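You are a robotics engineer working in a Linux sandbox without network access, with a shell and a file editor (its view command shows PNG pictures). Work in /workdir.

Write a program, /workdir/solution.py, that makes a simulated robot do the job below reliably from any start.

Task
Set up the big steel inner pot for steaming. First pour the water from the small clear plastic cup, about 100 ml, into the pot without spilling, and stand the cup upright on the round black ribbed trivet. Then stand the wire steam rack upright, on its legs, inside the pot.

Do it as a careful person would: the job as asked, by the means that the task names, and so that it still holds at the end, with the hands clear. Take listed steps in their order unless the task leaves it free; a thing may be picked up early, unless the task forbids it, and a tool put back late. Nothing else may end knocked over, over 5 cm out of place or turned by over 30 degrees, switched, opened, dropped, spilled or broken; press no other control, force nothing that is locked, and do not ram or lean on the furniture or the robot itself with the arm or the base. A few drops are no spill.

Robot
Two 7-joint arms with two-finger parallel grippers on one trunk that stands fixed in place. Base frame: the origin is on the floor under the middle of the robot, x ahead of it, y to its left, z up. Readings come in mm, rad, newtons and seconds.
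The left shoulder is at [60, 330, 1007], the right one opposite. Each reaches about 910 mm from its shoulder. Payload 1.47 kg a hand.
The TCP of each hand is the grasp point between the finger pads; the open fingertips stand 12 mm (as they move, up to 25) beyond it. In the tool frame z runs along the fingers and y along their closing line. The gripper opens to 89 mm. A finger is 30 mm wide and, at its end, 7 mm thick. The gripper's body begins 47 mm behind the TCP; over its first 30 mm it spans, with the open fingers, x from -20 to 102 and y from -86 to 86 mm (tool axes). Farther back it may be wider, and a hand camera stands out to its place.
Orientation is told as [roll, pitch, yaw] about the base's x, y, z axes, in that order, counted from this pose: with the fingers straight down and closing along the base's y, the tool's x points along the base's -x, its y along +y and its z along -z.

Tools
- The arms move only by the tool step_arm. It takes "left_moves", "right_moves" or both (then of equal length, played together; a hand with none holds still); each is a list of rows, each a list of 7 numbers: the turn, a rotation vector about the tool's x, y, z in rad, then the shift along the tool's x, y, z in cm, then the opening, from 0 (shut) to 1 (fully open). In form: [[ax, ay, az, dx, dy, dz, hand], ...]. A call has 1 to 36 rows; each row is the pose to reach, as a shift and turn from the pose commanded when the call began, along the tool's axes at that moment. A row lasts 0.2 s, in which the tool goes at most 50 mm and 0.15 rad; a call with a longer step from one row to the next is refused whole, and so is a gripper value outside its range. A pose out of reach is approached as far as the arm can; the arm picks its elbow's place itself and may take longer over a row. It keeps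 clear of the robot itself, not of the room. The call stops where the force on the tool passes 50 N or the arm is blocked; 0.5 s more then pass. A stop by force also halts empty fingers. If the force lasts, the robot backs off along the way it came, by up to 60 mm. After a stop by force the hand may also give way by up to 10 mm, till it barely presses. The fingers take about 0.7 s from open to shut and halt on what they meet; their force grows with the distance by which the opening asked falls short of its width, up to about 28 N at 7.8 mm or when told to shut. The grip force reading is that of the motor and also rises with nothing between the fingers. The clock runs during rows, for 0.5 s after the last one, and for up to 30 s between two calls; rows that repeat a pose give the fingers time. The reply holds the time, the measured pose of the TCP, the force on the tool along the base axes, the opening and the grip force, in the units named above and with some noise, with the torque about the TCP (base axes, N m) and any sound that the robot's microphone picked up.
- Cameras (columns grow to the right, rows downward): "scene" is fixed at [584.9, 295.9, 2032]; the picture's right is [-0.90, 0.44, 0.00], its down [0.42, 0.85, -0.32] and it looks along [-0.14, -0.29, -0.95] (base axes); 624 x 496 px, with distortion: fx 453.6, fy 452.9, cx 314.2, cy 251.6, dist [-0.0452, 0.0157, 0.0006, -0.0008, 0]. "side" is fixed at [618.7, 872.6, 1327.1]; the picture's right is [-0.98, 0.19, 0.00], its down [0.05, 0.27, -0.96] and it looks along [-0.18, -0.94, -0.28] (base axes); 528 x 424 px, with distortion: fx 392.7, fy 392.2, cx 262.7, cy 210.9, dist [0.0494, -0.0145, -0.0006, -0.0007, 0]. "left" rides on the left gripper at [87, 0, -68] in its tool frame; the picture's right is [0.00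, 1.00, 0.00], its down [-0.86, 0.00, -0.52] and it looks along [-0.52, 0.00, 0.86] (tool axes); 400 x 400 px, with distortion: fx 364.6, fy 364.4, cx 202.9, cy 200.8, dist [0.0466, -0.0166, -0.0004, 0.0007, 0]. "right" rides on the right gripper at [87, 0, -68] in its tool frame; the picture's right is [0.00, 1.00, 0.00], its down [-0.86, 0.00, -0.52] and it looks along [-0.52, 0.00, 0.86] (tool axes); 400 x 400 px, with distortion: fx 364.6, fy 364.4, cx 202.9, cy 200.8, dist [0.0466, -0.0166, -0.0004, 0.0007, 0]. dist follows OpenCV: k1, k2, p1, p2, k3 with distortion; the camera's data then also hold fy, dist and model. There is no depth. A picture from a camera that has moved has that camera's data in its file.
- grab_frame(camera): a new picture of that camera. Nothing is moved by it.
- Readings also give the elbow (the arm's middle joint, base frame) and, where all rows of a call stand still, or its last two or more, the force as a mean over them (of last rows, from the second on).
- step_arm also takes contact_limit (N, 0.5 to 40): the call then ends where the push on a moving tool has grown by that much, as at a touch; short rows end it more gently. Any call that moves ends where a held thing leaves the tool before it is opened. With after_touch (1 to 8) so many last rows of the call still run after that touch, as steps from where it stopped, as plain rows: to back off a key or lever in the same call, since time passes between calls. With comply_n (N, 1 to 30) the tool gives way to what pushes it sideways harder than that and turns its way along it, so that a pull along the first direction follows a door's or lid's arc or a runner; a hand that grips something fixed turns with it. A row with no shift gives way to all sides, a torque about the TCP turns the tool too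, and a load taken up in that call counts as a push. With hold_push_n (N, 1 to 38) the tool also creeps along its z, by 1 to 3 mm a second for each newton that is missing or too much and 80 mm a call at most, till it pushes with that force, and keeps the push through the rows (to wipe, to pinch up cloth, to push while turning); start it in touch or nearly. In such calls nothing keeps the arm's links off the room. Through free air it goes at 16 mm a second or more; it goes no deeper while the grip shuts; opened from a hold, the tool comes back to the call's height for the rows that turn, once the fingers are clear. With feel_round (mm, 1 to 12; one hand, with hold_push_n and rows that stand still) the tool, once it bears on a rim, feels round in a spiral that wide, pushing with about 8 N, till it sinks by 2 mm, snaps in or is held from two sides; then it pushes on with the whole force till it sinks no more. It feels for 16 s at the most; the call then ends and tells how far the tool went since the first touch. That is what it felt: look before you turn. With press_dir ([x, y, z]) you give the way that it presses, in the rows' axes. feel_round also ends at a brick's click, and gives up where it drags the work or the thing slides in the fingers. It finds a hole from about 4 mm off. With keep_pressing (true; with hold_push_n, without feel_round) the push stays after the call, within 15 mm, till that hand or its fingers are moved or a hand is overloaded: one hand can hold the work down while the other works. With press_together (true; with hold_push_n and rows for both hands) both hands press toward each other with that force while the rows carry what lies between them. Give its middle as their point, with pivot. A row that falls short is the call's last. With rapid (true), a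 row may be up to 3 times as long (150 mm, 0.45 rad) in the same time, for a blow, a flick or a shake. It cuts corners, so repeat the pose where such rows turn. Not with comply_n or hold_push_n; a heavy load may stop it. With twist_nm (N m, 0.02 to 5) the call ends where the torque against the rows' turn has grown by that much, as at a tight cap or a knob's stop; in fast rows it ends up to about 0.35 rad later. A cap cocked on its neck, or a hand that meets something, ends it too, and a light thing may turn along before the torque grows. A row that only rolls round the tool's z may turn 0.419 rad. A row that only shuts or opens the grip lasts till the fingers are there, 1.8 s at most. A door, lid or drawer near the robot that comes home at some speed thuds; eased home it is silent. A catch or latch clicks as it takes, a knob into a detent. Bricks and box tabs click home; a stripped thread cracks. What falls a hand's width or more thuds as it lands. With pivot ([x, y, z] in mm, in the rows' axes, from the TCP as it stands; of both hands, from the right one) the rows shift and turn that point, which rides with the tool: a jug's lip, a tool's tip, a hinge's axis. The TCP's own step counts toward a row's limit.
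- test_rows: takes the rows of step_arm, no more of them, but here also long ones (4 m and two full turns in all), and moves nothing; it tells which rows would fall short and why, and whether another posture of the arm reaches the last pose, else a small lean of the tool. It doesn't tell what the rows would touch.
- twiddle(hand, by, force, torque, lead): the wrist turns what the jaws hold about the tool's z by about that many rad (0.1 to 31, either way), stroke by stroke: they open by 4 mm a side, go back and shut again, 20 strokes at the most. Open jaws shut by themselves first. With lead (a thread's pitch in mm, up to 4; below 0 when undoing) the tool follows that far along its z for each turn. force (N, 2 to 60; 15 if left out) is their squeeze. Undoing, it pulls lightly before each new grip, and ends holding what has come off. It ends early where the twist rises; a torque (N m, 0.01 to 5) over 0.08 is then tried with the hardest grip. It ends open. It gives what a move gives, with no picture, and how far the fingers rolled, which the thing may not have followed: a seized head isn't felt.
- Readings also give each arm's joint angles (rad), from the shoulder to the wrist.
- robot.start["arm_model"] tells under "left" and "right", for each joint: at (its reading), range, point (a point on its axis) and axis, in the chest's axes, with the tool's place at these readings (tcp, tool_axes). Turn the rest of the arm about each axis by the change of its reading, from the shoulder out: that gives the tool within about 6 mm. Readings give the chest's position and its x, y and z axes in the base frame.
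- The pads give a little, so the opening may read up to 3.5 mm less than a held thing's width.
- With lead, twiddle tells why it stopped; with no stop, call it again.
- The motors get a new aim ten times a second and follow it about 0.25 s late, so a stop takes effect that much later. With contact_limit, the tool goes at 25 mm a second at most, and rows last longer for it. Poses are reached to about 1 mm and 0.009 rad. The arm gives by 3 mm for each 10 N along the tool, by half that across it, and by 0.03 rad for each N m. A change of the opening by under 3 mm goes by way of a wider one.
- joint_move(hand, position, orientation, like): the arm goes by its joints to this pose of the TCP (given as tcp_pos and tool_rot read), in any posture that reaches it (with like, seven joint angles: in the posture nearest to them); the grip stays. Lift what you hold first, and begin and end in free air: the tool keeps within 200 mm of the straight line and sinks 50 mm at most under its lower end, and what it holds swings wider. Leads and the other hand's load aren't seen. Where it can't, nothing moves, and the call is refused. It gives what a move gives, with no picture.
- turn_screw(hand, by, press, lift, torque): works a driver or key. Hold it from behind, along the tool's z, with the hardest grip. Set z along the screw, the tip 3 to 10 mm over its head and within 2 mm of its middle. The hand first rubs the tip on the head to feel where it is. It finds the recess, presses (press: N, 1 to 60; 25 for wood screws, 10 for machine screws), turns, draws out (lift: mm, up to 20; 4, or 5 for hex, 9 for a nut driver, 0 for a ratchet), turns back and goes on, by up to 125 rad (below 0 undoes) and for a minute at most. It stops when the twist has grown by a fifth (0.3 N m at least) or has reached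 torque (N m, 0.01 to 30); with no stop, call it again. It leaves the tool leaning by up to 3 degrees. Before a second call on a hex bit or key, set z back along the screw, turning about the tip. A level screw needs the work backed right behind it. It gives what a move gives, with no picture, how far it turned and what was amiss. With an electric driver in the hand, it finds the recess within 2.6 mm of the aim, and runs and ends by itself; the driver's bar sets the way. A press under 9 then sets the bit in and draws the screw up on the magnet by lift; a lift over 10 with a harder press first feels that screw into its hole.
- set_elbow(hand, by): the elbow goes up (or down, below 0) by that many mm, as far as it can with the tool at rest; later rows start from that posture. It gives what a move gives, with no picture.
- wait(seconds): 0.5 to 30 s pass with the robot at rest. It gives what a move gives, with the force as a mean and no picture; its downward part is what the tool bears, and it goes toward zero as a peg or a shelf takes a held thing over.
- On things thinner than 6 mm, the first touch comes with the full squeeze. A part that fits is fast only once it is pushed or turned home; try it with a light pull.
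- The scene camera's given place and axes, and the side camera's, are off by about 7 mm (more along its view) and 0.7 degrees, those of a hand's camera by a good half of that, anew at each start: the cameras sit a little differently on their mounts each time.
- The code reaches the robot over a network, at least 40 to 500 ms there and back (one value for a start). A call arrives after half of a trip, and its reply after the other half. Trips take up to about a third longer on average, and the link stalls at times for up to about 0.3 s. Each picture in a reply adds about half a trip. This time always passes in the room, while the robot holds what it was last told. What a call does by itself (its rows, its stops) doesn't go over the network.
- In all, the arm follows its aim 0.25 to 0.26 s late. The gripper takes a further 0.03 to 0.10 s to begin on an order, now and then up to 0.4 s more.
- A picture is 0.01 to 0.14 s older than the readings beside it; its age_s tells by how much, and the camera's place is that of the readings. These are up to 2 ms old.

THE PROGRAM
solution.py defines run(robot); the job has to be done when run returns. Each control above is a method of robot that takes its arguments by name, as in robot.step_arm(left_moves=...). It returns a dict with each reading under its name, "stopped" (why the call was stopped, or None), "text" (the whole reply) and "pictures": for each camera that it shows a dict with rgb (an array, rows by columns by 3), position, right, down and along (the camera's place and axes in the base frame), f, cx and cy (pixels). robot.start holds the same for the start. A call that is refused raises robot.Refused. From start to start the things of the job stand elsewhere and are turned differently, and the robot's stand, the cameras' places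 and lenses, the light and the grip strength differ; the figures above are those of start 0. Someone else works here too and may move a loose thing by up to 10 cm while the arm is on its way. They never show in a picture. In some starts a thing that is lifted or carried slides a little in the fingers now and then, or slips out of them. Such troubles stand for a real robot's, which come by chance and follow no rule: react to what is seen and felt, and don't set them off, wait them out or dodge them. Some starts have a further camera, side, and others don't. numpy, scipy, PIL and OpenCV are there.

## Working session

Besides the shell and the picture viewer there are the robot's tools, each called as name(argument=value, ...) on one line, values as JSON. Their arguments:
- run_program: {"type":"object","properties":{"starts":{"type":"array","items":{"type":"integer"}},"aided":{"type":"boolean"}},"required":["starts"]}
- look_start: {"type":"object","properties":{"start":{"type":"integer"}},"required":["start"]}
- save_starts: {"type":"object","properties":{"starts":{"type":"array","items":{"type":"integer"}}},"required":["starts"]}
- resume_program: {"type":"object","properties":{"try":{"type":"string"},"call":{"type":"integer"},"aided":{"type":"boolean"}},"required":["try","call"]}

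Start 0 reads:
time_s: 0.0
left_tcp_pos: [296.6, 121.5, 1282.9]
left_tool_rot: [0.0, 0.0, 0.0]
left_ft_force: [-0.2, 0.4, -0.6]
left_ft_torque: [0.02, -0.02, 0.04]
left_grip_width: 88.6
left_gripper_force: 0.2
left_joint angles: [0.777, -0.276, -0.038, 1.367, -0.012, 2.049, -2.407]
left_elbow: [42.7, 350.4, 1304.8]
right_tcp_pos: [310.6, -78.8, 1310.5]
right_tool_rot: [0.002, 0.0, -0.004]
right_ft_force: [-0.2, -0.1, 0.8]
right_ft_torque: [-0.01, 0.0, -0.03]
right_grip_width: 89.0
right_gripper_force: 0.0
right_joint angles: [0.468, -0.054, 0.293, 1.033, 0.021, 2.159, -2.368]
right_elbow: [88.7, -300.9, 1301.4]
chest position: [0.2, -0.0, 1007.0]
chest axes: [[1.0, -0.0002, 0.0], [0.0002, 1.0, 0.0], [0.0, 0.0, 1.0]]
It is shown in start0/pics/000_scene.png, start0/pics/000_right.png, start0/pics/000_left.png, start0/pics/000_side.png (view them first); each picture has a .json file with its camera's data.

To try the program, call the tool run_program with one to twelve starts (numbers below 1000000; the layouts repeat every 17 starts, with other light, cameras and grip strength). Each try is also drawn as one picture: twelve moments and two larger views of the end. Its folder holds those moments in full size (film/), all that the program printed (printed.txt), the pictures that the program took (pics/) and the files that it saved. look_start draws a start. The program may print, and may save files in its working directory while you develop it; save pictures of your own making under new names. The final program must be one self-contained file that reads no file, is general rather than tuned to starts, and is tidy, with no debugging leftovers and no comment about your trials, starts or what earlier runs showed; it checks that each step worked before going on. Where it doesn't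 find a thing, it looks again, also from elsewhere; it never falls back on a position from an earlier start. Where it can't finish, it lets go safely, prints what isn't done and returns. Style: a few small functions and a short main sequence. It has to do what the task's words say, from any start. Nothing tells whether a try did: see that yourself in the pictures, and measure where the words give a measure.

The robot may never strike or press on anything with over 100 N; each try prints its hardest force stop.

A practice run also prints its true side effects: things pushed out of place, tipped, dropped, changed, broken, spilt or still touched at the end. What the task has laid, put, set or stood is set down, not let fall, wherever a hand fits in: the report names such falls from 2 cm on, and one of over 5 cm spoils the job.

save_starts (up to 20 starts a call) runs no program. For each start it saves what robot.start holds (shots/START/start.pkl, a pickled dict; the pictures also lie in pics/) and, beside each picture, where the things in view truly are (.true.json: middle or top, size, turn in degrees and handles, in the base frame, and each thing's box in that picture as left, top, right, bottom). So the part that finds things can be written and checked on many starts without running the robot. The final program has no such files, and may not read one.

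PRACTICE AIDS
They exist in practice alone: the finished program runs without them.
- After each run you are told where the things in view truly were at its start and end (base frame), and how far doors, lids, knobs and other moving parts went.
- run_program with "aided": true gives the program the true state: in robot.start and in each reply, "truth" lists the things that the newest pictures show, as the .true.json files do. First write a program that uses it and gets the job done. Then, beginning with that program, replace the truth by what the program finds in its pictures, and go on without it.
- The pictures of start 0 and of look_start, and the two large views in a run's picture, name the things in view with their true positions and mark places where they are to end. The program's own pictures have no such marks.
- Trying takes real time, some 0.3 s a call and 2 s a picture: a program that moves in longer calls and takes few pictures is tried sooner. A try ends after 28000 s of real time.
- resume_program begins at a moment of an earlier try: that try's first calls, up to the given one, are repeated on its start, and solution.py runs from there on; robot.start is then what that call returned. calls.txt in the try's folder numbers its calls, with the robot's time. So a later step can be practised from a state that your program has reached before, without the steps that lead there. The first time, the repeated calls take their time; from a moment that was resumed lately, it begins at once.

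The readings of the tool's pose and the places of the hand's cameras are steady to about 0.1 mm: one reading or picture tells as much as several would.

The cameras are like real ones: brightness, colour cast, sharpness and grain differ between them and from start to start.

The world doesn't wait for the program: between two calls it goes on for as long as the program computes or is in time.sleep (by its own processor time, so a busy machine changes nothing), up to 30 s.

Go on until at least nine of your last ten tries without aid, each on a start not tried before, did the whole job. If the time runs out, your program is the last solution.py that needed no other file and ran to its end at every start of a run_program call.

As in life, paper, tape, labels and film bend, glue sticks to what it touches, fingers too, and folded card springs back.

```bash
cd /workdir; ls -laR . | head -60; for f in start0/pics/*.json; do echo $f; cat $f; echo; done; nproc; free -g; python3 -c "import cv2, scipy, numpy; print(cv2.__version__, scipy.__version__, numpy.__version__)"; python3 --version
```

```text
.:
total 16
drwxr-xr-x  4 agent agent 4096 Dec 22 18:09 .
drwxr-xr-x 22 root  root  4096 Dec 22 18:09 ..
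drwxr-xr-x  2 agent agent 4096 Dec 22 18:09 pics
drwxr-xr-x  3 agent agent 4096 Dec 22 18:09 start0

./pics:
total 8
drwxr-xr-x 2 agent agent 4096 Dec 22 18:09 .
drwxr-xr-x 4 agent agent 4096 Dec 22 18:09 ..

./start0:
total 12
drwxr-xr-x 3 agent agent 4096 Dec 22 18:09 .
drwxr-xr-x 4 agent agent 4096 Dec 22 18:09 ..
drwxr-xr-x 2 agent agent 4096 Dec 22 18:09 pics

./start0/pics:
total 1156
drwxr-xr-x 2 agent agent   4096 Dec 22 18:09 .
drwxr-xr-x 3 agent agent   4096 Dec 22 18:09 ..
-rw-r--r-- 1 agent agent    271 Jan  1  1970 000_left.json
-rw-r--r-- 1 agent agent 188514 Jan  1  1970 000_left.png
-rw-r--r-- 1 agent agent    272 Jan  1  1970 000_right.json
-rw-r--r-- 1 agent agent 215936 Jan  1  1970 000_right.png
-rw-r--r-- 1 agent agent    275 Jan  1  1970 000_scene.json
-rw-r--r-- 1 agent agent 443059 Jan  1  1970 000_scene.png
-rw-r--r-- 1 agent agent    274 Jan  1  1970 000_side.json
-rw-r--r-- 1 agent agent 302137 Jan  1  1970 000_side.png
start0/pics/000_left.json
{"position": [209.6, 121.9, 1351.2], "right": [0.0015, 1.0, 0.0005], "down": [0.8554, -0.0016, 0.518], "along": [0.518, -0.0004, -0.8554], "f": 364.6, "cx": 202.9, "cy": 200.8, "fy": 364.4, "dist": [0.0466, -0.0166, -0.0004, 0.0007, 0], "model": "radial", "age_s": 0.055}
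start0/pics/000_right.json
{"position": [224.0, -78.1, 1378.0], "right": [0.0033, 1.0, 0.0024], "down": [0.8554, -0.0041, 0.5179], "along": [0.5179, 0.0003, -0.8554], "f": 364.6, "cx": 202.9, "cy": 200.8, "fy": 364.4, "dist": [0.0466, -0.0166, -0.0004, 0.0007, 0], "model": "radial", "age_s": 0.032}
start0/pics/000_scene.json
{"position": [584.9, 295.9, 2032.0], "right": [-0.8964, 0.4433, 0.0], "down": [0.4195, 0.8482, -0.3234], "along": [-0.1434, -0.2899, -0.9462], "f": 453.6, "cx": 314.2, "cy": 251.6, "fy": 452.9, "dist": [-0.0452, 0.0157, 0.0006, -0.0008, 0], "model": "radial", "age_s": 0.043}
start0/pics/000_side.json
{"position": [618.7, 872.6, 1327.1], "right": [-0.9816, 0.1907, 0.0], "down": [0.0534, 0.2749, -0.96], "along": [-0.1831, -0.9424, -0.2801], "f": 392.7, "cx": 262.7, "cy": 210.9, "fy": 392.2, "dist": [0.0494, -0.0145, -0.0006, -0.0007, 0], "model": "radial", "age_s": 0.089}
2
               total        used        free      shared  buff/cache   available
Mem:               3           0           3           0           0           3
Swap:              0           0           0
4.12.0 1.16.1 2.3.5
Python 3.13.15
```

View /workdir/start0/pics/000_scene.png

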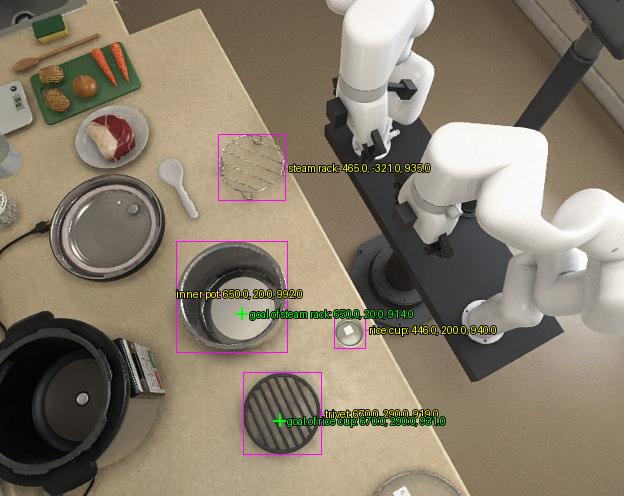

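View /workdir/start0/pics/000_right.png

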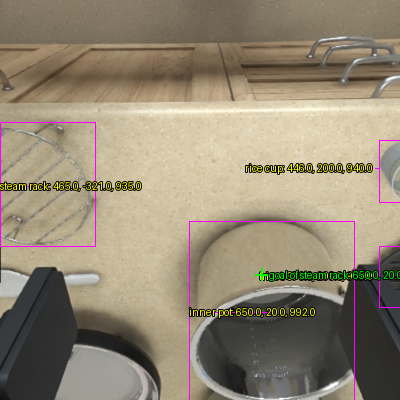

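View /workdir/start0/pics/000_left.png

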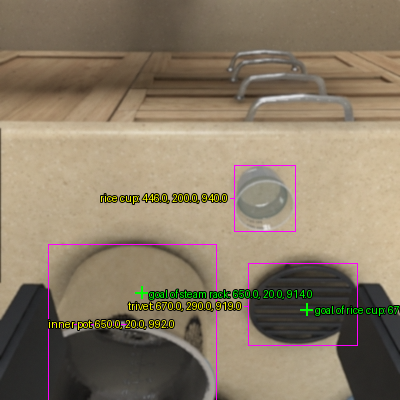

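View /workdir/start0/pics/000_side.png

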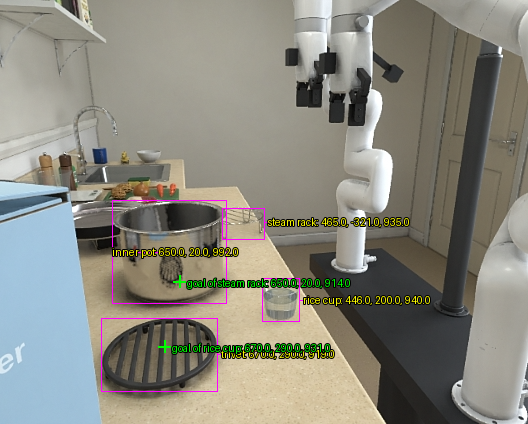

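save_starts(starts=[0,1,2,3,4,5,6,7,8,9,10,11,12,13,14,15,16,17,18,19])

```text
shots/0: start.pkl, pics/000_scene.true.json, pics/000_right.true.json, pics/000_left.true.json, pics/000_side.true.json
shots/1: start.pkl, pics/000_scene.true.json, pics/000_right.true.json, pics/000_left.true.json, pics/000_side.true.json
shots/2: start.pkl, pics/000_scene.true.json, pics/000_right.true.json, pics/000_left.true.json, pics/000_side.true.json
shots/3: start.pkl, pics/000_scene.true.json, pics/000_right.true.json, pics/000_left.true.json, pics/000_side.true.json
shots/4: start.pkl, pics/000_scene.true.json, pics/000_right.true.json, pics/000_left.true.json, pics/000_side.true.json
shots/5: start.pkl, pics/000_scene.true.json, pics/000_right.true.json, pics/000_left.true.json, pics/000_side.true.json
shots/6: start.pkl, pics/000_scene.true.json, pics/000_right.true.json, pics/000_left.true.json, pics/000_side.true.json
shots/7: start.pkl, pics/000_scene.true.json, pics/000_right.true.json, pics/000_left.true.json, pics/000_side.true.json
shots/8: start.pkl, pics/000_scene.true.json, pics/000_right.true.json, pics/000_left.true.json, pics/000_side.true.json
shots/9: start.pkl, pics/000_scene.true.json, pics/000_right.true.json, pics/000_left.true.json, pics/000_side.true.json
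shots/10: start.pkl, pics/000_scene.true.json, pics/000_right.true.json, pics/000_left.true.json, pics/000_side.true.json
shots/11: start.pkl, pics/000_scene.true.json, pics/000_right.true.json, pics/000_left.true.json, pics/000_side.true.json
shots/12: start.pkl, pics/000_scene.true.json, pics/000_right.true.json, pics/000_left.true.json, pics/000_side.true.json
shots/13: start.pkl, pics/000_scene.true.json, pics/000_right.true.json, pics/000_left.true.json, pics/000_side.true.json
shots/14: start.pkl, pics/000_scene.true.json, pics/000_right.true.json, pics/000_left.true.json, pics/000_side.true.json
shots/15: start.pkl, pics/000_scene.true.json, pics/000_right.true.json, pics/000_left.true.json, pics/000_side.true.json
shots/16: start.pkl, pics/000_scene.true.json, pics/000_right.true.json, pics/000_left.true.json, pics/000_side.true.json
shots/17: start.pkl, pics/000_scene.true.json, pics/000_right.true.json, pics/000_left.true.json, pics/000_side.true.json
shots/18: start.pkl, pics/000_scene.true.json, pics/000_right.true.json, pics/000_left.true.json, pics/000_side.true.json
shots/19: start.pkl, pics/000_scene.true.json, pics/000_right.true.json, pics/000_left.true.json, pics/000_side.true.json
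```

```bash
cd /workdir; ls -R shots/0; for f in shots/0/pics/*.true.json; do echo $f; cat $f; echo; done; python3 -c "
import pickle
s=pickle.load(open('shots/0/start.pkl','rb'))
for k,v in s.items():
    if k=='pictures':
        for c,p in v.items():
            print(c,{a:(b.shape if a=='rgb' else b) for a,b in p.items()})
    else: print(k,':',v)
"
```

```text
shots/0:
pics
start.pkl

shots/0/pics:
000_left.json
000_left.png
000_left.true.json
000_right.json
000_right.png
000_right.true.json
000_scene.json
000_scene.png
000_scene.true.json
000_side.json
000_side.png
000_side.true.json
shots/0/pics/000_left.true.json
{"time_s": 0.0, "things": [{"name": "rice cup", "centre": [446.0, 200.0, 940.0], "size": [73.0, 71.0, 60.0], "yaw": 62.0, "tilt": 0, "foot_top_z": [910.0, 970.0], "box": [234, 165, 295, 231]}, {"name": "inner pot", "centre": [650.0, 20.0, 992.0], "size": [242.0, 242.0, 165.0], "yaw": -90.0, "tilt": 0, "foot_top_z": [910.0, 1075.0], "box": [48, 244, 216, 404]}, {"name": "trivet", "centre": [670.0, 290.0, 919.0], "size": [180.0, 180.0, 18.0], "yaw": -90.0, "tilt": 0, "foot_top_z": [910.0, 928.0], "box": [248, 263, 357, 345]}, {"name": "steam rack", "centre": [465.0, -321.0, 935.0], "size": [180.0, 180.0, 50.0], "yaw": 127.0, "tilt": 0, "foot_top_z": [910.0, 960.0]}, {"name": "inner pot", "top": [650.0, 20.0, 914.0], "size": [149.0, 149.0], "yaw": -90.0}]}
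shots/0/pics/000_right.true.json
{"time_s": 0.0, "things": [{"name": "rice cup", "centre": [446.0, 200.0, 940.0], "size": [73.0, 71.0, 60.0], "yaw": 62.0, "tilt": 0, "foot_top_z": [910.0, 970.0], "box": [379, 140, 406, 202]}, {"name": "inner pot", "centre": [650.0, 20.0, 992.0], "size": [242.0, 242.0, 165.0], "yaw": -90.0, "tilt": 0, "foot_top_z": [910.0, 1075.0], "box": [189, 221, 354, 405]}, {"name": "trivet", "centre": [670.0, 290.0, 919.0], "size": [180.0, 180.0, 18.0], "yaw": -90.0, "tilt": 0, "foot_top_z": [910.0, 928.0], "box": [379, 246, 407, 307]}, {"name": "steam rack", "centre": [465.0, -321.0, 935.0], "size": [180.0, 180.0, 50.0], "yaw": 127.0, "tilt": 0, "foot_top_z": [910.0, 960.0], "box": [0, 122, 95, 246]}, {"name": "inner pot", "top": [650.0, 20.0, 914.0], "size": [149.0, 149.0], "yaw": -90.0}]}
shots/0/pics/000_scene.true.json
{"time_s": 0.0, "things": [{"name": "rice cup", "centre": [446.0, 200.0, 940.0], "size": [73.0, 71.0, 60.0], "yaw": 62.0, "tilt": 0, "foot_top_z": [910.0, 970.0], "box": [334, 316, 365, 348]}, {"name": "inner pot", "centre": [650.0, 20.0, 992.0], "size": [242.0, 242.0, 165.0], "yaw": -90.0, "tilt": 0, "foot_top_z": [910.0, 1075.0], "box": [176, 241, 287, 352]}, {"name": "trivet", "centre": [670.0, 290.0, 919.0], "size": [180.0, 180.0, 18.0], "yaw": -90.0, "tilt": 0, "foot_top_z": [910.0, 928.0], "box": [243, 372, 321, 454]}, {"name": "steam rack", "centre": [465.0, -321.0, 935.0], "size": [180.0, 180.0, 50.0], "yaw": 127.0, "tilt": 0, "foot_top_z": [910.0, 960.0], "box": [218, 134, 285, 200]}, {"name": "inner pot", "top": [650.0, 20.0, 914.0], "size": [149.0, 149.0], "yaw": -90.0}]}
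shots/0/pics/000_side.true.json
{"time_s": 0.0, "things": [{"name": "rice cup", "centre": [446.0, 200.0, 940.0], "size": [73.0, 71.0, 60.0], "yaw": 62.0, "tilt": 0, "foot_top_z": [910.0, 970.0], "box": [262, 278, 299, 321]}, {"name": "inner pot", "centre": [650.0, 20.0, 992.0], "size": [242.0, 242.0, 165.0], "yaw": -90.0, "tilt": 0, "foot_top_z": [910.0, 1075.0], "box": [112, 200, 226, 303]}, {"name": "trivet", "centre": [670.0, 290.0, 919.0], "size": [180.0, 180.0, 18.0], "yaw": -90.0, "tilt": 0, "foot_top_z": [910.0, 928.0], "box": [101, 318, 217, 391]}, {"name": "steam rack", "centre": [465.0, -321.0, 935.0], "size": [180.0, 180.0, 50.0], "yaw": 127.0, "tilt": 0, "foot_top_z": [910.0, 960.0], "box": [222, 208, 264, 239]}, {"name": "inner pot", "top": [650.0, 20.0, 914.0], "size": [149.0, 149.0], "yaw": -90.0}]}
stopped : None
text : time_s: 0.0
left_tcp_pos: [296.6, 121.5, 1282.9]
left_tool_rot: [0.0, 0.0, 0.0]
left_ft_force: [-0.2, 0.4, -0.6]
left_ft_torque: [0.02, -0.02, 0.04]
left_grip_width: 88.6
left_gripper_force: 0.2
left_joint angles: [0.777, -0.276, -0.038, 1.367, -0.012, 2.049, -2.407]
left_elbow: [42.7, 350.4, 1304.8]
right_tcp_pos: [310.6, -78.8, 1310.5]
right_tool_rot: [0.002, 0.0, -0.004]
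right_ft_force: [-0.2, -0.1, 0.8]
right_ft_torque: [-0.01, 0.0, -0.03]
right_grip_width: 89.0
right_gripper_force: 0.0
right_joint angles: [0.468, -0.054, 0.293, 1.033, 0.021, 2.159, -2.368]
right_elbow: [88.7, -300.9, 1301.4]
chest position: [0.2, -0.0, 1007.0]
chest axes: [[1.0, -0.0002, 0.0], [0.0002, 1.0, 0.0], [0.0, 0.0, 1.0]]
time_s : 0.0
left_tcp_pos : [296.6, 121.5, 1282.9]
left_tool_rot : [0.0, 0.0, 0.0]
left_ft_force : [-0.2, 0.4, -0.6]
left_ft_torque : [0.02, -0.02, 0.04]
left_grip_width : 88.6
left_gripper_force : 0.2
left_joint angles : [0.777, -0.276, -0.038, 1.367, -0.012, 2.049, -2.407]
left_elbow : [42.7, 350.4, 1304.8]
right_tcp_pos : [310.6, -78.8, 1310.5]
right_tool_rot : [0.002, 0.0, -0.004]
right_ft_force : [-0.2, -0.1, 0.8]
right_ft_torque : [-0.01, 0.0, -0.03]
right_grip_width : 89.0
right_gripper_force : 0.0
right_joint angles : [0.468, -0.054, 0.293, 1.033, 0.021, 2.159, -2.368]
right_elbow : [88.7, -300.9, 1301.4]
chest position : [0.2, -0.0, 1007.0]
chest axes : [[1.0, -0.0002, 0.0], [0.0002, 1.0, 0.0], [0.0, 0.0, 1.0]]
scene {'position': array([ 584.9,  295.9, 2032. ]), 'right': array([-0.8964,  0.4433,  0.    ]), 'down': array([ 0.4195,  0.8482, -0.3234]), 'along': array([-0.1434, -0.2899, -0.9462]), 'f': 453.6, 'cx': 314.2, 'cy': 251.6, 'fy': 452.9, 'dist': array([-0.0452,  0.0157,  0.0006, -0.0008,  0.    ]), 'model': 'radial', 'age_s': 0.043, 'rgb': (496, 624, 3)}
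right {'position': array([ 224. ,  -78.1, 1378. ]), 'right': array([0.0033, 1.    , 0.0024]), 'down': array([ 0.8554, -0.0041,  0.5179]), 'along': array([ 5.179e-01,  3.000e-04, -8.554e-01]), 'f': 364.6, 'cx': 202.9, 'cy': 200.8, 'fy': 364.4, 'dist': array([ 0.0466, -0.0166, -0.0004,  0.0007,  0.    ]), 'model': 'radial', 'age_s': 0.032, 'rgb': (400, 400, 3)}
left {'position': array([ 209.6,  121.9, 1351.2]), 'right': array([1.5e-03, 1.0e+00, 5.0e-04]), 'down': array([ 0.8554, -0.0016,  0.518 ]), 'along': array([ 5.180e-01, -4.000e-04, -8.554e-01]), 'f': 364.6, 'cx': 202.9, 'cy': 200.8, 'fy': 364.4, 'dist': array([ 0.0466, -0.0166, -0.0004,  0.0007,  0.    ]), 'model': 'radial', 'age_s': 0.055, 'rgb': (400, 400, 3)}
side {'position': array([ 618.7,  872.6, 1327.1]), 'right': array([-0.9816,  0.1907,  0.    ]), 'down': array([ 0.0534,  0.2749, -0.96  ]), 'along': array([-0.1831, -0.9424, -0.2801]), 'f': 392.7, 'cx': 262.7, 'cy': 210.9, 'fy': 392.2, 'dist': array([ 0.0494, -0.0145, -0.0006, -0.0007,  0.    ]), 'model': 'radial', 'age_s': 0.089, 'rgb': (424, 528, 3)}
arm_model : {'left': {'at': [0.7772, -0.27559, -0.03787, 1.36747, -0.01152, 2.04954, -2.40629], 'range': [[-3.05433, 3.05433], [-2.02458, 2.05949], [-3.05433, 3.05433], [-0.05236, 3.15905], [-3.05433, 3.05433], [-1.65806, 3.10669], [-3.05433, 3.05433]], 'point': [[60.0, 330.0, 0.0], [60.0, 330.0, 0.0], [3.2, 385.9, 281.9], [40.5, 351.9, 296.2], [240.1, 172.6, 522.8], [240.1, 172.6, 522.8], [296.4, 121.6, 425.8]], 'axis': [[0.0, 0.0, -1.0], [0.7013, 0.7129, 0.0], [0.194, -0.1908, -0.9623], [0.6748, 0.7379, -0.0103], [-0.6582, 0.5955, -0.4607], [0.6709, 0.7415, 0.0], [0.0001, 0.0, 1.0]], 'slides': [False, False, False, False, False, False, False], 'tcp': [296.4, 121.6, 276.0], 'tool_axes': [[-1.0, 0.0001, 0.0001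], [0.0001, 1.0, 0.0], [-0.0001, 0.0, -1.0]]}, 'right': {'at': [0.46688, -0.0548, 0.29234, 1.03289, 0.02077, 2.15932, -2.36859], 'range': [[-3.05433, 3.05433], [-2.02458, 2.05949], [-3.05433, 3.05433], [-0.05236, 3.15905], [-3.05433, 3.05433], [-1.65806, 3.10669], [-3.05433, 3.05433]], 'point': [[60.0, -330.0, 0.0], [60.0, -330.0, 0.0], [45.7, -337.2, 292.6], [83.7, -301.1, 295.3], [256.1, -132.1, 550.3], [256.1, -132.1, 550.3], [310.6, -78.9, 453.4]], 'axis': [[0.0, 0.0, 1.0], [-0.4501, 0.893, 0.0], [-0.0489, -0.0247, 0.9985], [-0.688, 0.7255, -0.0158], [0.5967, 0.578, 0.5566], [-0.6965, 0.7176, 0.0015], [0.0002, 0.0022, -1.0]], 'slides': [False, False, False, False, False, False, False], 'tcp': [310.6, -78.6, 303.6], 'tool_axes': [[-1.0, 0.0025, -0.0001], [0.0025, 1.0, 0.0022], [0.0002, 0.0022, -1.0]]}}
```

```bash
cd /workdir; cat > ov.py <<'E'
import pickle, json, glob, numpy as np, cv2
for i in range(20):
    s=pickle.load(open(f'shots/{i}/start.pkl','rb'))
    t=json.load(open(f'shots/{i}/pics/000_scene.true.json'))['things']
    print(i, 'L',s['left_tcp_pos'],'R',s['right_tcp_pos'],'chest',s['chest position'], s['chest axes'][0], list(s['pictures']), s['pictures']['scene']['position'], s['pictures']['scene']['along'],s['pictures']['scene']['f'], s['pictures']['scene']['rgb'].shape)
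    for x in t: print('    ',x['name'],x.get('centre',x.get('top')),x['size'],x['yaw'],x.get('foot_top_z'))
for cam in ['scene','side','left','right']:
    ims=[cv2.imread(f'shots/{i}/pics/000_{cam}.png') for i in range(18)]
    ims=[cv2.resize(m,(624,496)) if cam in('scene','side') else m for m in ims]
    for i,m in enumerate(ims): cv2.putText(m,str(i),(5,25),0,0.9,(0,0,255),2)
    for k in range(3):
        g=np.vstack([np.hstack(ims[k*6+r*3:k*6+r*3+3]) for r in range(2)])
        cv2.imwrite(f'/tmp/{cam}{k}.png',g)
E
python3 ov.py
```

```text
0 L [296.6, 121.5, 1282.9] R [310.6, -78.8, 1310.5] chest [0.2, -0.0, 1007.0] [1.0, -0.0002, 0.0] ['scene', 'right', 'left', 'side'] [ 584.9  295.9 2032. ] [-0.1434 -0.2899 -0.9462] 453.6 (496, 624, 3)
     rice cup [446.0, 200.0, 940.0] [73.0, 71.0, 60.0] 62.0 [910.0, 970.0]
     inner pot [650.0, 20.0, 992.0] [242.0, 242.0, 165.0] -90.0 [910.0, 1075.0]
     trivet [670.0, 290.0, 919.0] [180.0, 180.0, 18.0] -90.0 [910.0, 928.0]
     steam rack [465.0, -321.0, 935.0] [180.0, 180.0, 50.0] 127.0 [910.0, 960.0]
     inner pot [650.0, 20.0, 914.0] [149.0, 149.0] -90.0 None
1 L [279.8, 156.4, 1283.0] R [289.1, -138.5, 1283.0] chest [0.2, 0.1, 1007.0] [1.0, -0.0002, 0.0] ['scene', 'right', 'left', 'side'] [ 428.7   12.9 2091. ] [ 0.0504 -0.1147 -0.9921] 489.6 (496, 624, 3)
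     rice cup [471.0, 254.0, 940.0] [73.0, 71.0, 60.0] -81.0 [910.0, 970.0]
     inner pot [719.0, 9.0, 992.0] [242.0, 242.0, 165.0] 89.0 [910.0, 1075.0]
     trivet [670.0, 240.0, 919.0] [180.0, 180.0, 18.0] -90.0 [910.0, 928.0]
     steam rack [514.0, -428.0, 935.0] [180.0, 180.0, 50.0] 175.0 [910.0, 960.0]
     inner pot [719.0, 9.0, 914.0] [149.0, 149.0] 89.0 None
2 L [193.2, 255.6, 1329.7] R [318.1, 38.0, 1282.7] chest [-0.1, 0.0, 1007.0] [1.0, 0.0004, 0.0] ['scene', 'right', 'left', 'side'] [ 660.6  159.4 2025.5] [-0.2397  0.1373 -0.9611] 492.0 (496, 624, 3)
     rice cup [367.0, 370.0, 940.0] [73.0, 71.0, 60.0] 26.0 [910.0, 970.0]
     inner pot [481.0, 509.0, 992.0] [242.0, 242.0, 165.0] -45.0 [910.0, 1075.0]
     trivet [304.0, 714.0, 919.0] [180.0, 180.0, 18.0] -45.0 [910.0, 928.0]
     steam rack [593.0, 169.0, 935.0] [180.0, 180.0, 50.0] -100.0 [910.0, 960.0]
     inner pot [481.0, 509.0, 914.0] [149.0, 149.0] -45.0 None
3 L [291.0, 133.8, 1283.1] R [300.7, -110.5, 1282.9] chest [0.0, 0.1, 1006.9] [1.0, -0.0002, 0.0] ['scene', 'right', 'left', 'side'] [ 751.6 -224.7 2109.2] [-0.3409  0.1383 -0.9299] 525.0 (496, 624, 3)
     rice cup [402.0, 402.0, 940.0] [73.0, 71.0, 60.0] -160.0 [910.0, 970.0]
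     inner pot [600.0, -30.0, 992.0] [242.0, 242.0, 165.0] -90.0 [910.0, 1075.0]
     trivet [588.0, 210.0, 919.0] [180.0, 180.0, 18.0] 86.0 [910.0, 928.0]
     steam rack [443.0, -466.0, 935.0] [180.0, 180.0, 50.0] -156.0 [910.0, 960.0]
     inner pot [600.0, -30.0, 914.0] [149.0, 149.0] -90.0 None
4 L [304.4, 99.7, 1311.0] R [291.4, -133.3, 1283.0] chest [-0.2, 0.1, 1007.0] [1.0, -0.0002, 0.0] ['scene', 'right', 'left', 'side'] [ 608.    55.9 2098.7] [-0.2073 -0.1031 -0.9728] 491.2 (496, 624, 3)
     rice cup [458.0, 311.0, 940.0] [73.0, 71.0, 60.0] -145.0 [910.0, 970.0]
     inner pot [600.0, -30.0, 992.0] [242.0, 242.0, 165.0] -90.0 [910.0, 1075.0]
     trivet [643.0, 218.0, 919.0] [180.0, 180.0, 18.0] 109.0 [910.0, 928.0]
     steam rack [439.0, -425.0, 935.0] [180.0, 180.0, 50.0] 132.0 [910.0, 960.0]
     inner pot [600.0, -30.0, 914.0] [149.0, 149.0] -90.0 None
5 L [281.8, 152.2, 1282.9] R [302.0, -106.2, 1282.7] chest [-0.1, -0.0, 1007.0] [1.0, 0.0, 0.0] ['scene', 'right', 'left', 'side'] [ 749.3 -242.7 2054.5] [-0.3289  0.1723 -0.9285] 529.0 (496, 624, 3)
     rice cup [498.0, 352.0, 940.0] [73.0, 71.0, 60.0] 83.0 [910.0, 970.0]
     inner pot [594.0, -65.0, 992.0] [242.0, 242.0, 165.0] -176.0 [910.0, 1075.0]
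     trivet [620.0, 190.0, 919.0] [180.0, 180.0, 18.0] -90.0 [910.0, 928.0]
     steam rack [422.0, -411.0, 935.0] [180.0, 180.0, 50.0] 108.0 [910.0, 960.0]
     inner pot [594.0, -65.0, 914.0] [149.0, 149.0] -176.0 None
6 L [314.1, 63.9, 1283.1] R [329.8, -211.3, 1282.7] chest [0.1, -0.2, 1007.0] [1.0, -0.0002, 0.0] ['scene', 'right', 'left', 'side'] [ 707.6 -216.3 2046.4] [-0.3365  0.1297 -0.9327] 579.7 (496, 624, 3)
     rice cup [314.0, -40.0, 940.0] [73.0, 71.0, 60.0] 57.0 [910.0, 970.0]
     inner pot [545.0, -53.0, 992.0] [242.0, 242.0, 165.0] -90.0 [910.0, 1075.0]
     trivet [606.0, 188.0, 919.0] [180.0, 180.0, 18.0] 94.0 [910.0, 928.0]
     steam rack [336.0, -426.0, 935.0] [180.0, 180.0, 50.0] -148.0 [910.0, 960.0]
     inner pot [545.0, -53.0, 914.0] [149.0, 149.0] -90.0 None
7 L [388.6, 47.8, 1282.8] R [325.6, -217.4, 1283.0] chest [-0.1, -0.1, 1007.0] [1.0, -0.0002, 0.0] ['scene', 'right', 'left', 'side'] [ 328.4 -234.9 2099.8] [-0.0267  0.1413 -0.9896] 428.0 (496, 624, 3)
     rice cup [237.0, 198.0, 940.0] [73.0, 71.0, 60.0] -7.0 [910.0, 970.0]
     inner pot [450.0, -130.0, 992.0] [242.0, 242.0, 165.0] -90.0 [910.0, 1075.0]
     trivet [461.0, 125.0, 919.0] [180.0, 180.0, 18.0] 92.0 [910.0, 928.0]
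     steam rack [294.0, -452.0, 935.0] [180.0, 180.0, 50.0] 176.0 [910.0, 960.0]
     inner pot [450.0, -130.0, 914.0] [149.0, 149.0] -90.0 NoneTraceback (most recent call last):
  File "/workdir/ov.py", line 6, in <module>
    for x in t: print('    ',x['name'],x.get('centre',x.get('top')),x['size'],x['yaw'],x.get('foot_top_z'))
                                                                    ~^^^^^^^^
KeyError: 'size'
```

```bash
cd /workdir; sed -i "s/for x in t: print.*/for x in t: print('    ',{k:v for k,v in x.items() if k not in ('box','size','tilt')})/" ov.py; python3 ov.py | tail -n +48
```

```text
     {'name': 'inner pot', 'top': [450.0, -130.0, 914.0], 'yaw': -90.0}
     {'name': 'minus key', 'centre': [691.0, -34.0, 1068.0], 'handles': [[689.0, -34.0, 1068.0]], 'moves': 'slides', 'axis': [1.0, -0.04, 0.0], 'now': -0.0, 'shut_open': [0.0, 2.0]}
     {'name': 'plus key', 'centre': [688.0, -122.0, 1068.0], 'handles': [[686.0, -122.0, 1068.0]], 'moves': 'slides', 'axis': [1.0, -0.04, 0.0], 'now': -0.0, 'shut_open': [0.0, 2.0]}
     {'name': 'rice key', 'centre': [691.0, -42.0, 1022.0], 'handles': [[689.0, -42.0, 1022.0]], 'moves': 'slides', 'axis': [1.0, -0.04, 0.0], 'now': -0.0, 'shut_open': [0.0, 2.0]}
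     {'name': 'meat key', 'centre': [689.0, -78.0, 1022.0], 'handles': [[687.0, -78.0, 1022.0]], 'moves': 'slides', 'axis': [1.0, -0.04, 0.0], 'now': -0.0, 'shut_open': [0.0, 2.0]}
     {'name': 'sear key', 'centre': [691.0, -42.0, 993.0], 'handles': [[689.0, -42.0, 993.0]], 'moves': 'slides', 'axis': [1.0, -0.04, 0.0], 'now': -0.0, 'shut_open': [0.0, 2.0]}
     {'name': 'steam key', 'centre': [688.0, -114.0, 1022.0], 'handles': [[686.0, -114.0, 1022.0]], 'moves': 'slides', 'axis': [1.0, -0.04, 0.0], 'now': -0.0, 'shut_open': [0.0, 2.0]}
     {'name': 'slow key', 'centre': [689.0, -78.0, 993.0], 'handles': [[687.0, -78.0, 993.0]], 'moves': 'slides', 'axis': [1.0, -0.04, 0.0], 'now': -0.0, 'shut_open': [0.0, 2.0]}
     {'name': 'warm key', 'centre': [688.0, -114.0, 993.0], 'handles': [[686.0, -114.0, 993.0]], 'moves': 'slides', 'axis': [1.0, -0.04, 0.0], 'now': -0.0, 'shut_open': [0.0, 2.0]}
8 L [66.2, 623.7, 1283.2] R [316.6, 50.6, 1282.8] chest [0.0, -0.2, 1007.2] [1.0, 0.0, 0.0] ['scene', 'right', 'left', 'side'] [ 522.4  656.  2060.5] [-0.1821 -0.2166 -0.9591] 551.4 (496, 624, 3)
     {'name': 'rice cup', 'centre': [56.0, 665.0, 940.0], 'yaw': -19.0, 'foot_top_z': [910.0, 970.0]}
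     {'name': 'inner pot', 'centre': [481.0, 509.0, 992.0], 'yaw': -45.0, 'foot_top_z': [910.0, 1075.0]}
     {'name': 'trivet', 'centre': [354.0, 726.0, 919.0], 'yaw': -134.0, 'foot_top_z': [910.0, 928.0]}
     {'name': 'steam rack', 'centre': [590.0, 167.0, 935.0], 'yaw': 57.0, 'foot_top_z': [910.0, 960.0]}
     {'name': 'inner pot', 'top': [481.0, 509.0, 914.0], 'yaw': -45.0}
     {'name': 'glass lid', 'centre': [-64.0, 856.0, 935.0], 'yaw': -45.0, 'foot_top_z': [910.0, 959.0], 'handles': [[-64.0, 856.0, 954.0]]}
9 L [289.4, 137.1, 1283.1] R [284.7, -147.4, 1283.1] chest [0.0, -0.2, 1006.9] [1.0, -0.0002, 0.0] ['scene', 'right', 'left', 'side'] [ 623.7  115.6 2073.2] [-0.263  -0.1533 -0.9526] 500.7 (496, 624, 3)
     {'name': 'rice cup', 'centre': [425.0, 307.0, 940.0], 'yaw': 75.0, 'foot_top_z': [910.0, 970.0]}
     {'name': 'inner pot', 'centre': [600.0, -80.0, 992.0], 'yaw': -90.0, 'foot_top_z': [910.0, 1075.0]}
     {'name': 'trivet', 'centre': [618.0, 162.0, 919.0], 'yaw': -77.0, 'foot_top_z': [910.0, 928.0]}
     {'name': 'steam rack', 'centre': [413.0, -440.0, 935.0], 'yaw': -160.0, 'foot_top_z': [910.0, 960.0]}
     {'name': 'inner pot', 'top': [600.0, -80.0, 914.0], 'yaw': -90.0}
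10 L [282.0, 151.1, 1282.7] R [309.6, -82.9, 1282.9] chest [-0.0, 0.1, 1007.0] [1.0, -0.0002, 0.0] ['scene', 'right', 'left', 'side'] [ 642.6 -120.8 2078.9] [-0.2384  0.0895 -0.967 ] 560.7 (496, 624, 3)
     {'name': 'rice cup', 'centre': [396.0, 182.0, 940.0], 'yaw': -159.0, 'foot_top_z': [910.0, 970.0]}
     {'name': 'inner pot', 'centre': [600.0, 20.0, 992.0], 'yaw': -90.0, 'foot_top_z': [910.0, 1075.0]}
     {'name': 'trivet', 'centre': [650.0, 261.0, 919.0], 'yaw': 80.0, 'foot_top_z': [910.0, 928.0]}
     {'name': 'steam rack', 'centre': [441.0, -350.0, 935.0], 'yaw': -155.0, 'foot_top_z': [910.0, 960.0]}
     {'name': 'inner pot', 'top': [600.0, 20.0, 914.0], 'yaw': -90.0}
11 L [286.1, 144.3, 1282.9] R [290.0, -135.9, 1318.3] chest [-0.1, 0.0, 1007.1] [1.0, -0.0002, 0.0] ['scene', 'right', 'left', 'side'] [ 607.7  -25.6 2105.8] [-1.26e-01 -3.00e-04 -9.92e-01] 555.8 (496, 624, 3)
     {'name': 'rice cup', 'centre': [456.0, 337.0, 940.0], 'yaw': -118.0, 'foot_top_z': [910.0, 970.0]}
     {'name': 'inner pot', 'centre': [650.0, -30.0, 992.0], 'yaw': -90.0, 'foot_top_z': [910.0, 1075.0]}
     {'name': 'trivet', 'centre': [715.0, 237.0, 919.0], 'yaw': -1.0, 'foot_top_z': [910.0, 928.0]}
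     {'name': 'steam rack', 'centre': [472.0, -382.0, 935.0], 'yaw': 38.0, 'foot_top_z': [910.0, 960.0]}
     {'name': 'inner pot', 'top': [650.0, -30.0, 914.0], 'yaw': -90.0}
12 L [314.0, 62.9, 1282.9] R [252.2, -197.5, 1326.5] chest [0.0, -0.1, 1007.0] [1.0, -0.0002, 0.0] ['scene', 'right', 'left', 'side'] [ 559.8 -119.5 2102.4] [-0.111  -0.0456 -0.9928] 521.5 (496, 624, 3)
     {'name': 'rice cup', 'centre': [400.0, 35.0, 940.0], 'yaw': -44.0, 'foot_top_z': [910.0, 970.0]}
     {'name': 'inner pot', 'centre': [600.0, -80.0, 992.0], 'yaw': -90.0, 'foot_top_z': [910.0, 1075.0]}
     {'name': 'trivet', 'centre': [666.0, 160.0, 919.0], 'yaw': 178.0, 'foot_top_z': [910.0, 928.0]}
     {'name': 'steam rack', 'centre': [453.0, -488.0, 935.0], 'yaw': 98.0, 'foot_top_z': [910.0, 960.0]}
     {'name': 'inner pot', 'top': [600.0, -80.0, 914.0], 'yaw': -90.0}
13 L [288.3, 139.1, 1283.0] R [291.4, -133.5, 1282.9] chest [-0.1, -0.1, 1006.9] [1.0, -0.0002, 0.0] ['scene', 'right', 'left', 'side'] [ 634.3 -231.9 2081.2] [-0.1914  0.1638 -0.9678] 454.8 (496, 624, 3)
     {'name': 'rice cup', 'centre': [484.0, 323.0, 940.0], 'yaw': 137.0, 'foot_top_z': [910.0, 970.0]}
     {'name': 'inner pot', 'centre': [650.0, -30.0, 992.0], 'yaw': -90.0, 'foot_top_z': [910.0, 1075.0]}
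     {'name': 'trivet', 'centre': [670.0, 240.0, 919.0], 'yaw': -90.0, 'foot_top_z': [910.0, 928.0]}
     {'name': 'steam rack', 'centre': [501.0, -386.0, 935.0], 'yaw': -163.0, 'foot_top_z': [910.0, 960.0]}
     {'name': 'inner pot', 'top': [650.0, -30.0, 914.0], 'yaw': -90.0}
14 L [296.5, 121.4, 1282.7] R [336.0, -201.2, 1283.3] chest [0.0, 0.1, 1006.9] [1.0, -0.0002, 0.0] ['scene', 'right', 'left', 'side'] [ 640.8  -71.8 2067.7] [-0.1632 -0.0235 -0.9863] 620.6 (496, 624, 3)
     {'name': 'rice cup', 'centre': [443.0, 59.0, 940.0], 'yaw': -138.0, 'foot_top_z': [910.0, 970.0]}
     {'name': 'inner pot', 'centre': [650.0, -30.0, 992.0], 'yaw': -90.0, 'foot_top_z': [910.0, 1075.0]}
     {'name': 'trivet', 'centre': [670.0, 218.0, 919.0], 'yaw': -90.0, 'foot_top_z': [910.0, 928.0]}
     {'name': 'steam rack', 'centre': [504.0, -374.0, 935.0], 'yaw': -80.0, 'foot_top_z': [910.0, 960.0]}
     {'name': 'inner pot', 'top': [650.0, -30.0, 914.0], 'yaw': -90.0}
15 L [293.2, 129.3, 1305.7] R [312.8, -69.5, 1283.1] chest [-0.0, 0.0, 1006.9] [1.0, -0.0002, 0.0] ['scene', 'right', 'left', 'side'] [ 623.4  -24.8 2084.1] [-0.2001  0.0317 -0.9793] 474.2 (496, 624, 3)
     {'name': 'rice cup', 'centre': [418.0, 424.0, 940.0], 'yaw': 173.0, 'foot_top_z': [910.0, 970.0]}
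     {'name': 'inner pot', 'centre': [658.0, -29.0, 992.0], 'yaw': -178.0, 'foot_top_z': [910.0, 1075.0]}
     {'name': 'trivet', 'centre': [648.0, 227.0, 919.0], 'yaw': 2.0, 'foot_top_z': [910.0, 928.0]}
     {'name': 'steam rack', 'centre': [454.0, -313.0, 935.0], 'yaw': -179.0, 'foot_top_z': [910.0, 960.0]}
     {'name': 'inner pot', 'top': [658.0, -29.0, 914.0], 'yaw': -178.0}
16 L [292.8, 130.0, 1311.7] R [307.7, -89.9, 1283.0] chest [-0.2, -0.0, 1007.1] [1.0, -0.0002, 0.0] ['scene', 'right', 'left', 'side'] [ 454.7 -119.3 2076.7] [ 0.0283  0.077  -0.9966] 463.5 (496, 624, 3)
     {'name': 'rice cup', 'centre': [413.0, 269.0, 940.0], 'yaw': 143.0, 'foot_top_z': [910.0, 970.0]}
     {'name': 'inner pot', 'centre': [650.0, -30.0, 992.0], 'yaw': -90.0, 'foot_top_z': [910.0, 1075.0]}
     {'name': 'trivet', 'centre': [740.0, 226.0, 919.0], 'yaw': 8.0, 'foot_top_z': [910.0, 928.0]}
     {'name': 'steam rack', 'centre': [509.0, -333.0, 935.0], 'yaw': -173.0, 'foot_top_z': [910.0, 960.0]}
     {'name': 'inner pot', 'top': [650.0, -30.0, 914.0], 'yaw': -90.0}
17 L [280.3, 155.0, 1320.1] R [297.1, -119.8, 1282.7] chest [-0.1, -0.0, 1006.9] [1.0, -0.0002, 0.0] ['scene', 'right', 'left', 'side'] [ 579.8  -60.2 2092.9] [-0.0908  0.0391 -0.9951] 534.4 (496, 624, 3)
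     {'name': 'rice cup', 'centre': [446.0, 200.0, 940.0], 'yaw': 62.0, 'foot_top_z': [910.0, 970.0]}
     {'name': 'inner pot', 'centre': [650.0, 20.0, 992.0], 'yaw': -90.0, 'foot_top_z': [910.0, 1075.0]}
     {'name': 'trivet', 'centre': [670.0, 290.0, 919.0], 'yaw': -90.0, 'foot_top_z': [910.0, 928.0]}
     {'name': 'steam rack', 'centre': [465.0, -321.0, 935.0], 'yaw': 127.0, 'foot_top_z': [910.0, 960.0]}
     {'name': 'inner pot', 'top': [650.0, 20.0, 914.0], 'yaw': -90.0}
18 L [301.4, 108.3, 1283.1] R [306.7, -93.3, 1282.8] chest [0.1, -0.0, 1006.9] [1.0, -0.0002, 0.0] ['scene', 'right', 'left', 'side'] [ 685.4   -8.5 2086.2] [-0.2185 -0.0595 -0.974 ] 515.6 (496, 624, 3)
     {'name': 'rice cup', 'centre': [471.0, 254.0, 940.0], 'yaw': -81.0, 'foot_top_z': [910.0, 970.0]}
     {'name': 'inner pot', 'centre': [719.0, 9.0, 992.0], 'yaw': 89.0, 'foot_top_z': [910.0, 1075.0]}
     {'name': 'trivet', 'centre': [670.0, 240.0, 919.0], 'yaw': -90.0, 'foot_top_z': [910.0, 928.0]}
     {'name': 'steam rack', 'centre': [514.0, -428.0, 935.0], 'yaw': 175.0, 'foot_top_z': [910.0, 960.0]}
     {'name': 'inner pot', 'top': [719.0, 9.0, 914.0], 'yaw': 89.0}
19 L [259.0, 383.4, 1282.7] R [319.9, 16.7, 1282.8] chest [0.0, 0.1, 1007.2] [1.0, 0.0004, 0.0] ['scene', 'right', 'left', 'side'] [ 391.4  448.9 2085.5] [ 0.0225 -0.0868 -0.996 ] 450.7 (496, 624, 3)
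     {'name': 'rice cup', 'centre': [367.0, 370.0, 940.0], 'yaw': 26.0, 'foot_top_z': [910.0, 970.0]}
     {'name': 'inner pot', 'centre': [481.0, 509.0, 992.0], 'yaw': -45.0, 'foot_top_z': [910.0, 1075.0]}
     {'name': 'trivet', 'centre': [304.0, 714.0, 919.0], 'yaw': -45.0, 'foot_top_z': [910.0, 928.0]}
     {'name': 'steam rack', 'centre': [593.0, 169.0, 935.0], 'yaw': -100.0, 'foot_top_z': [910.0, 960.0]}
     {'name': 'inner pot', 'top': [481.0, 509.0, 914.0], 'yaw': -45.0}
```

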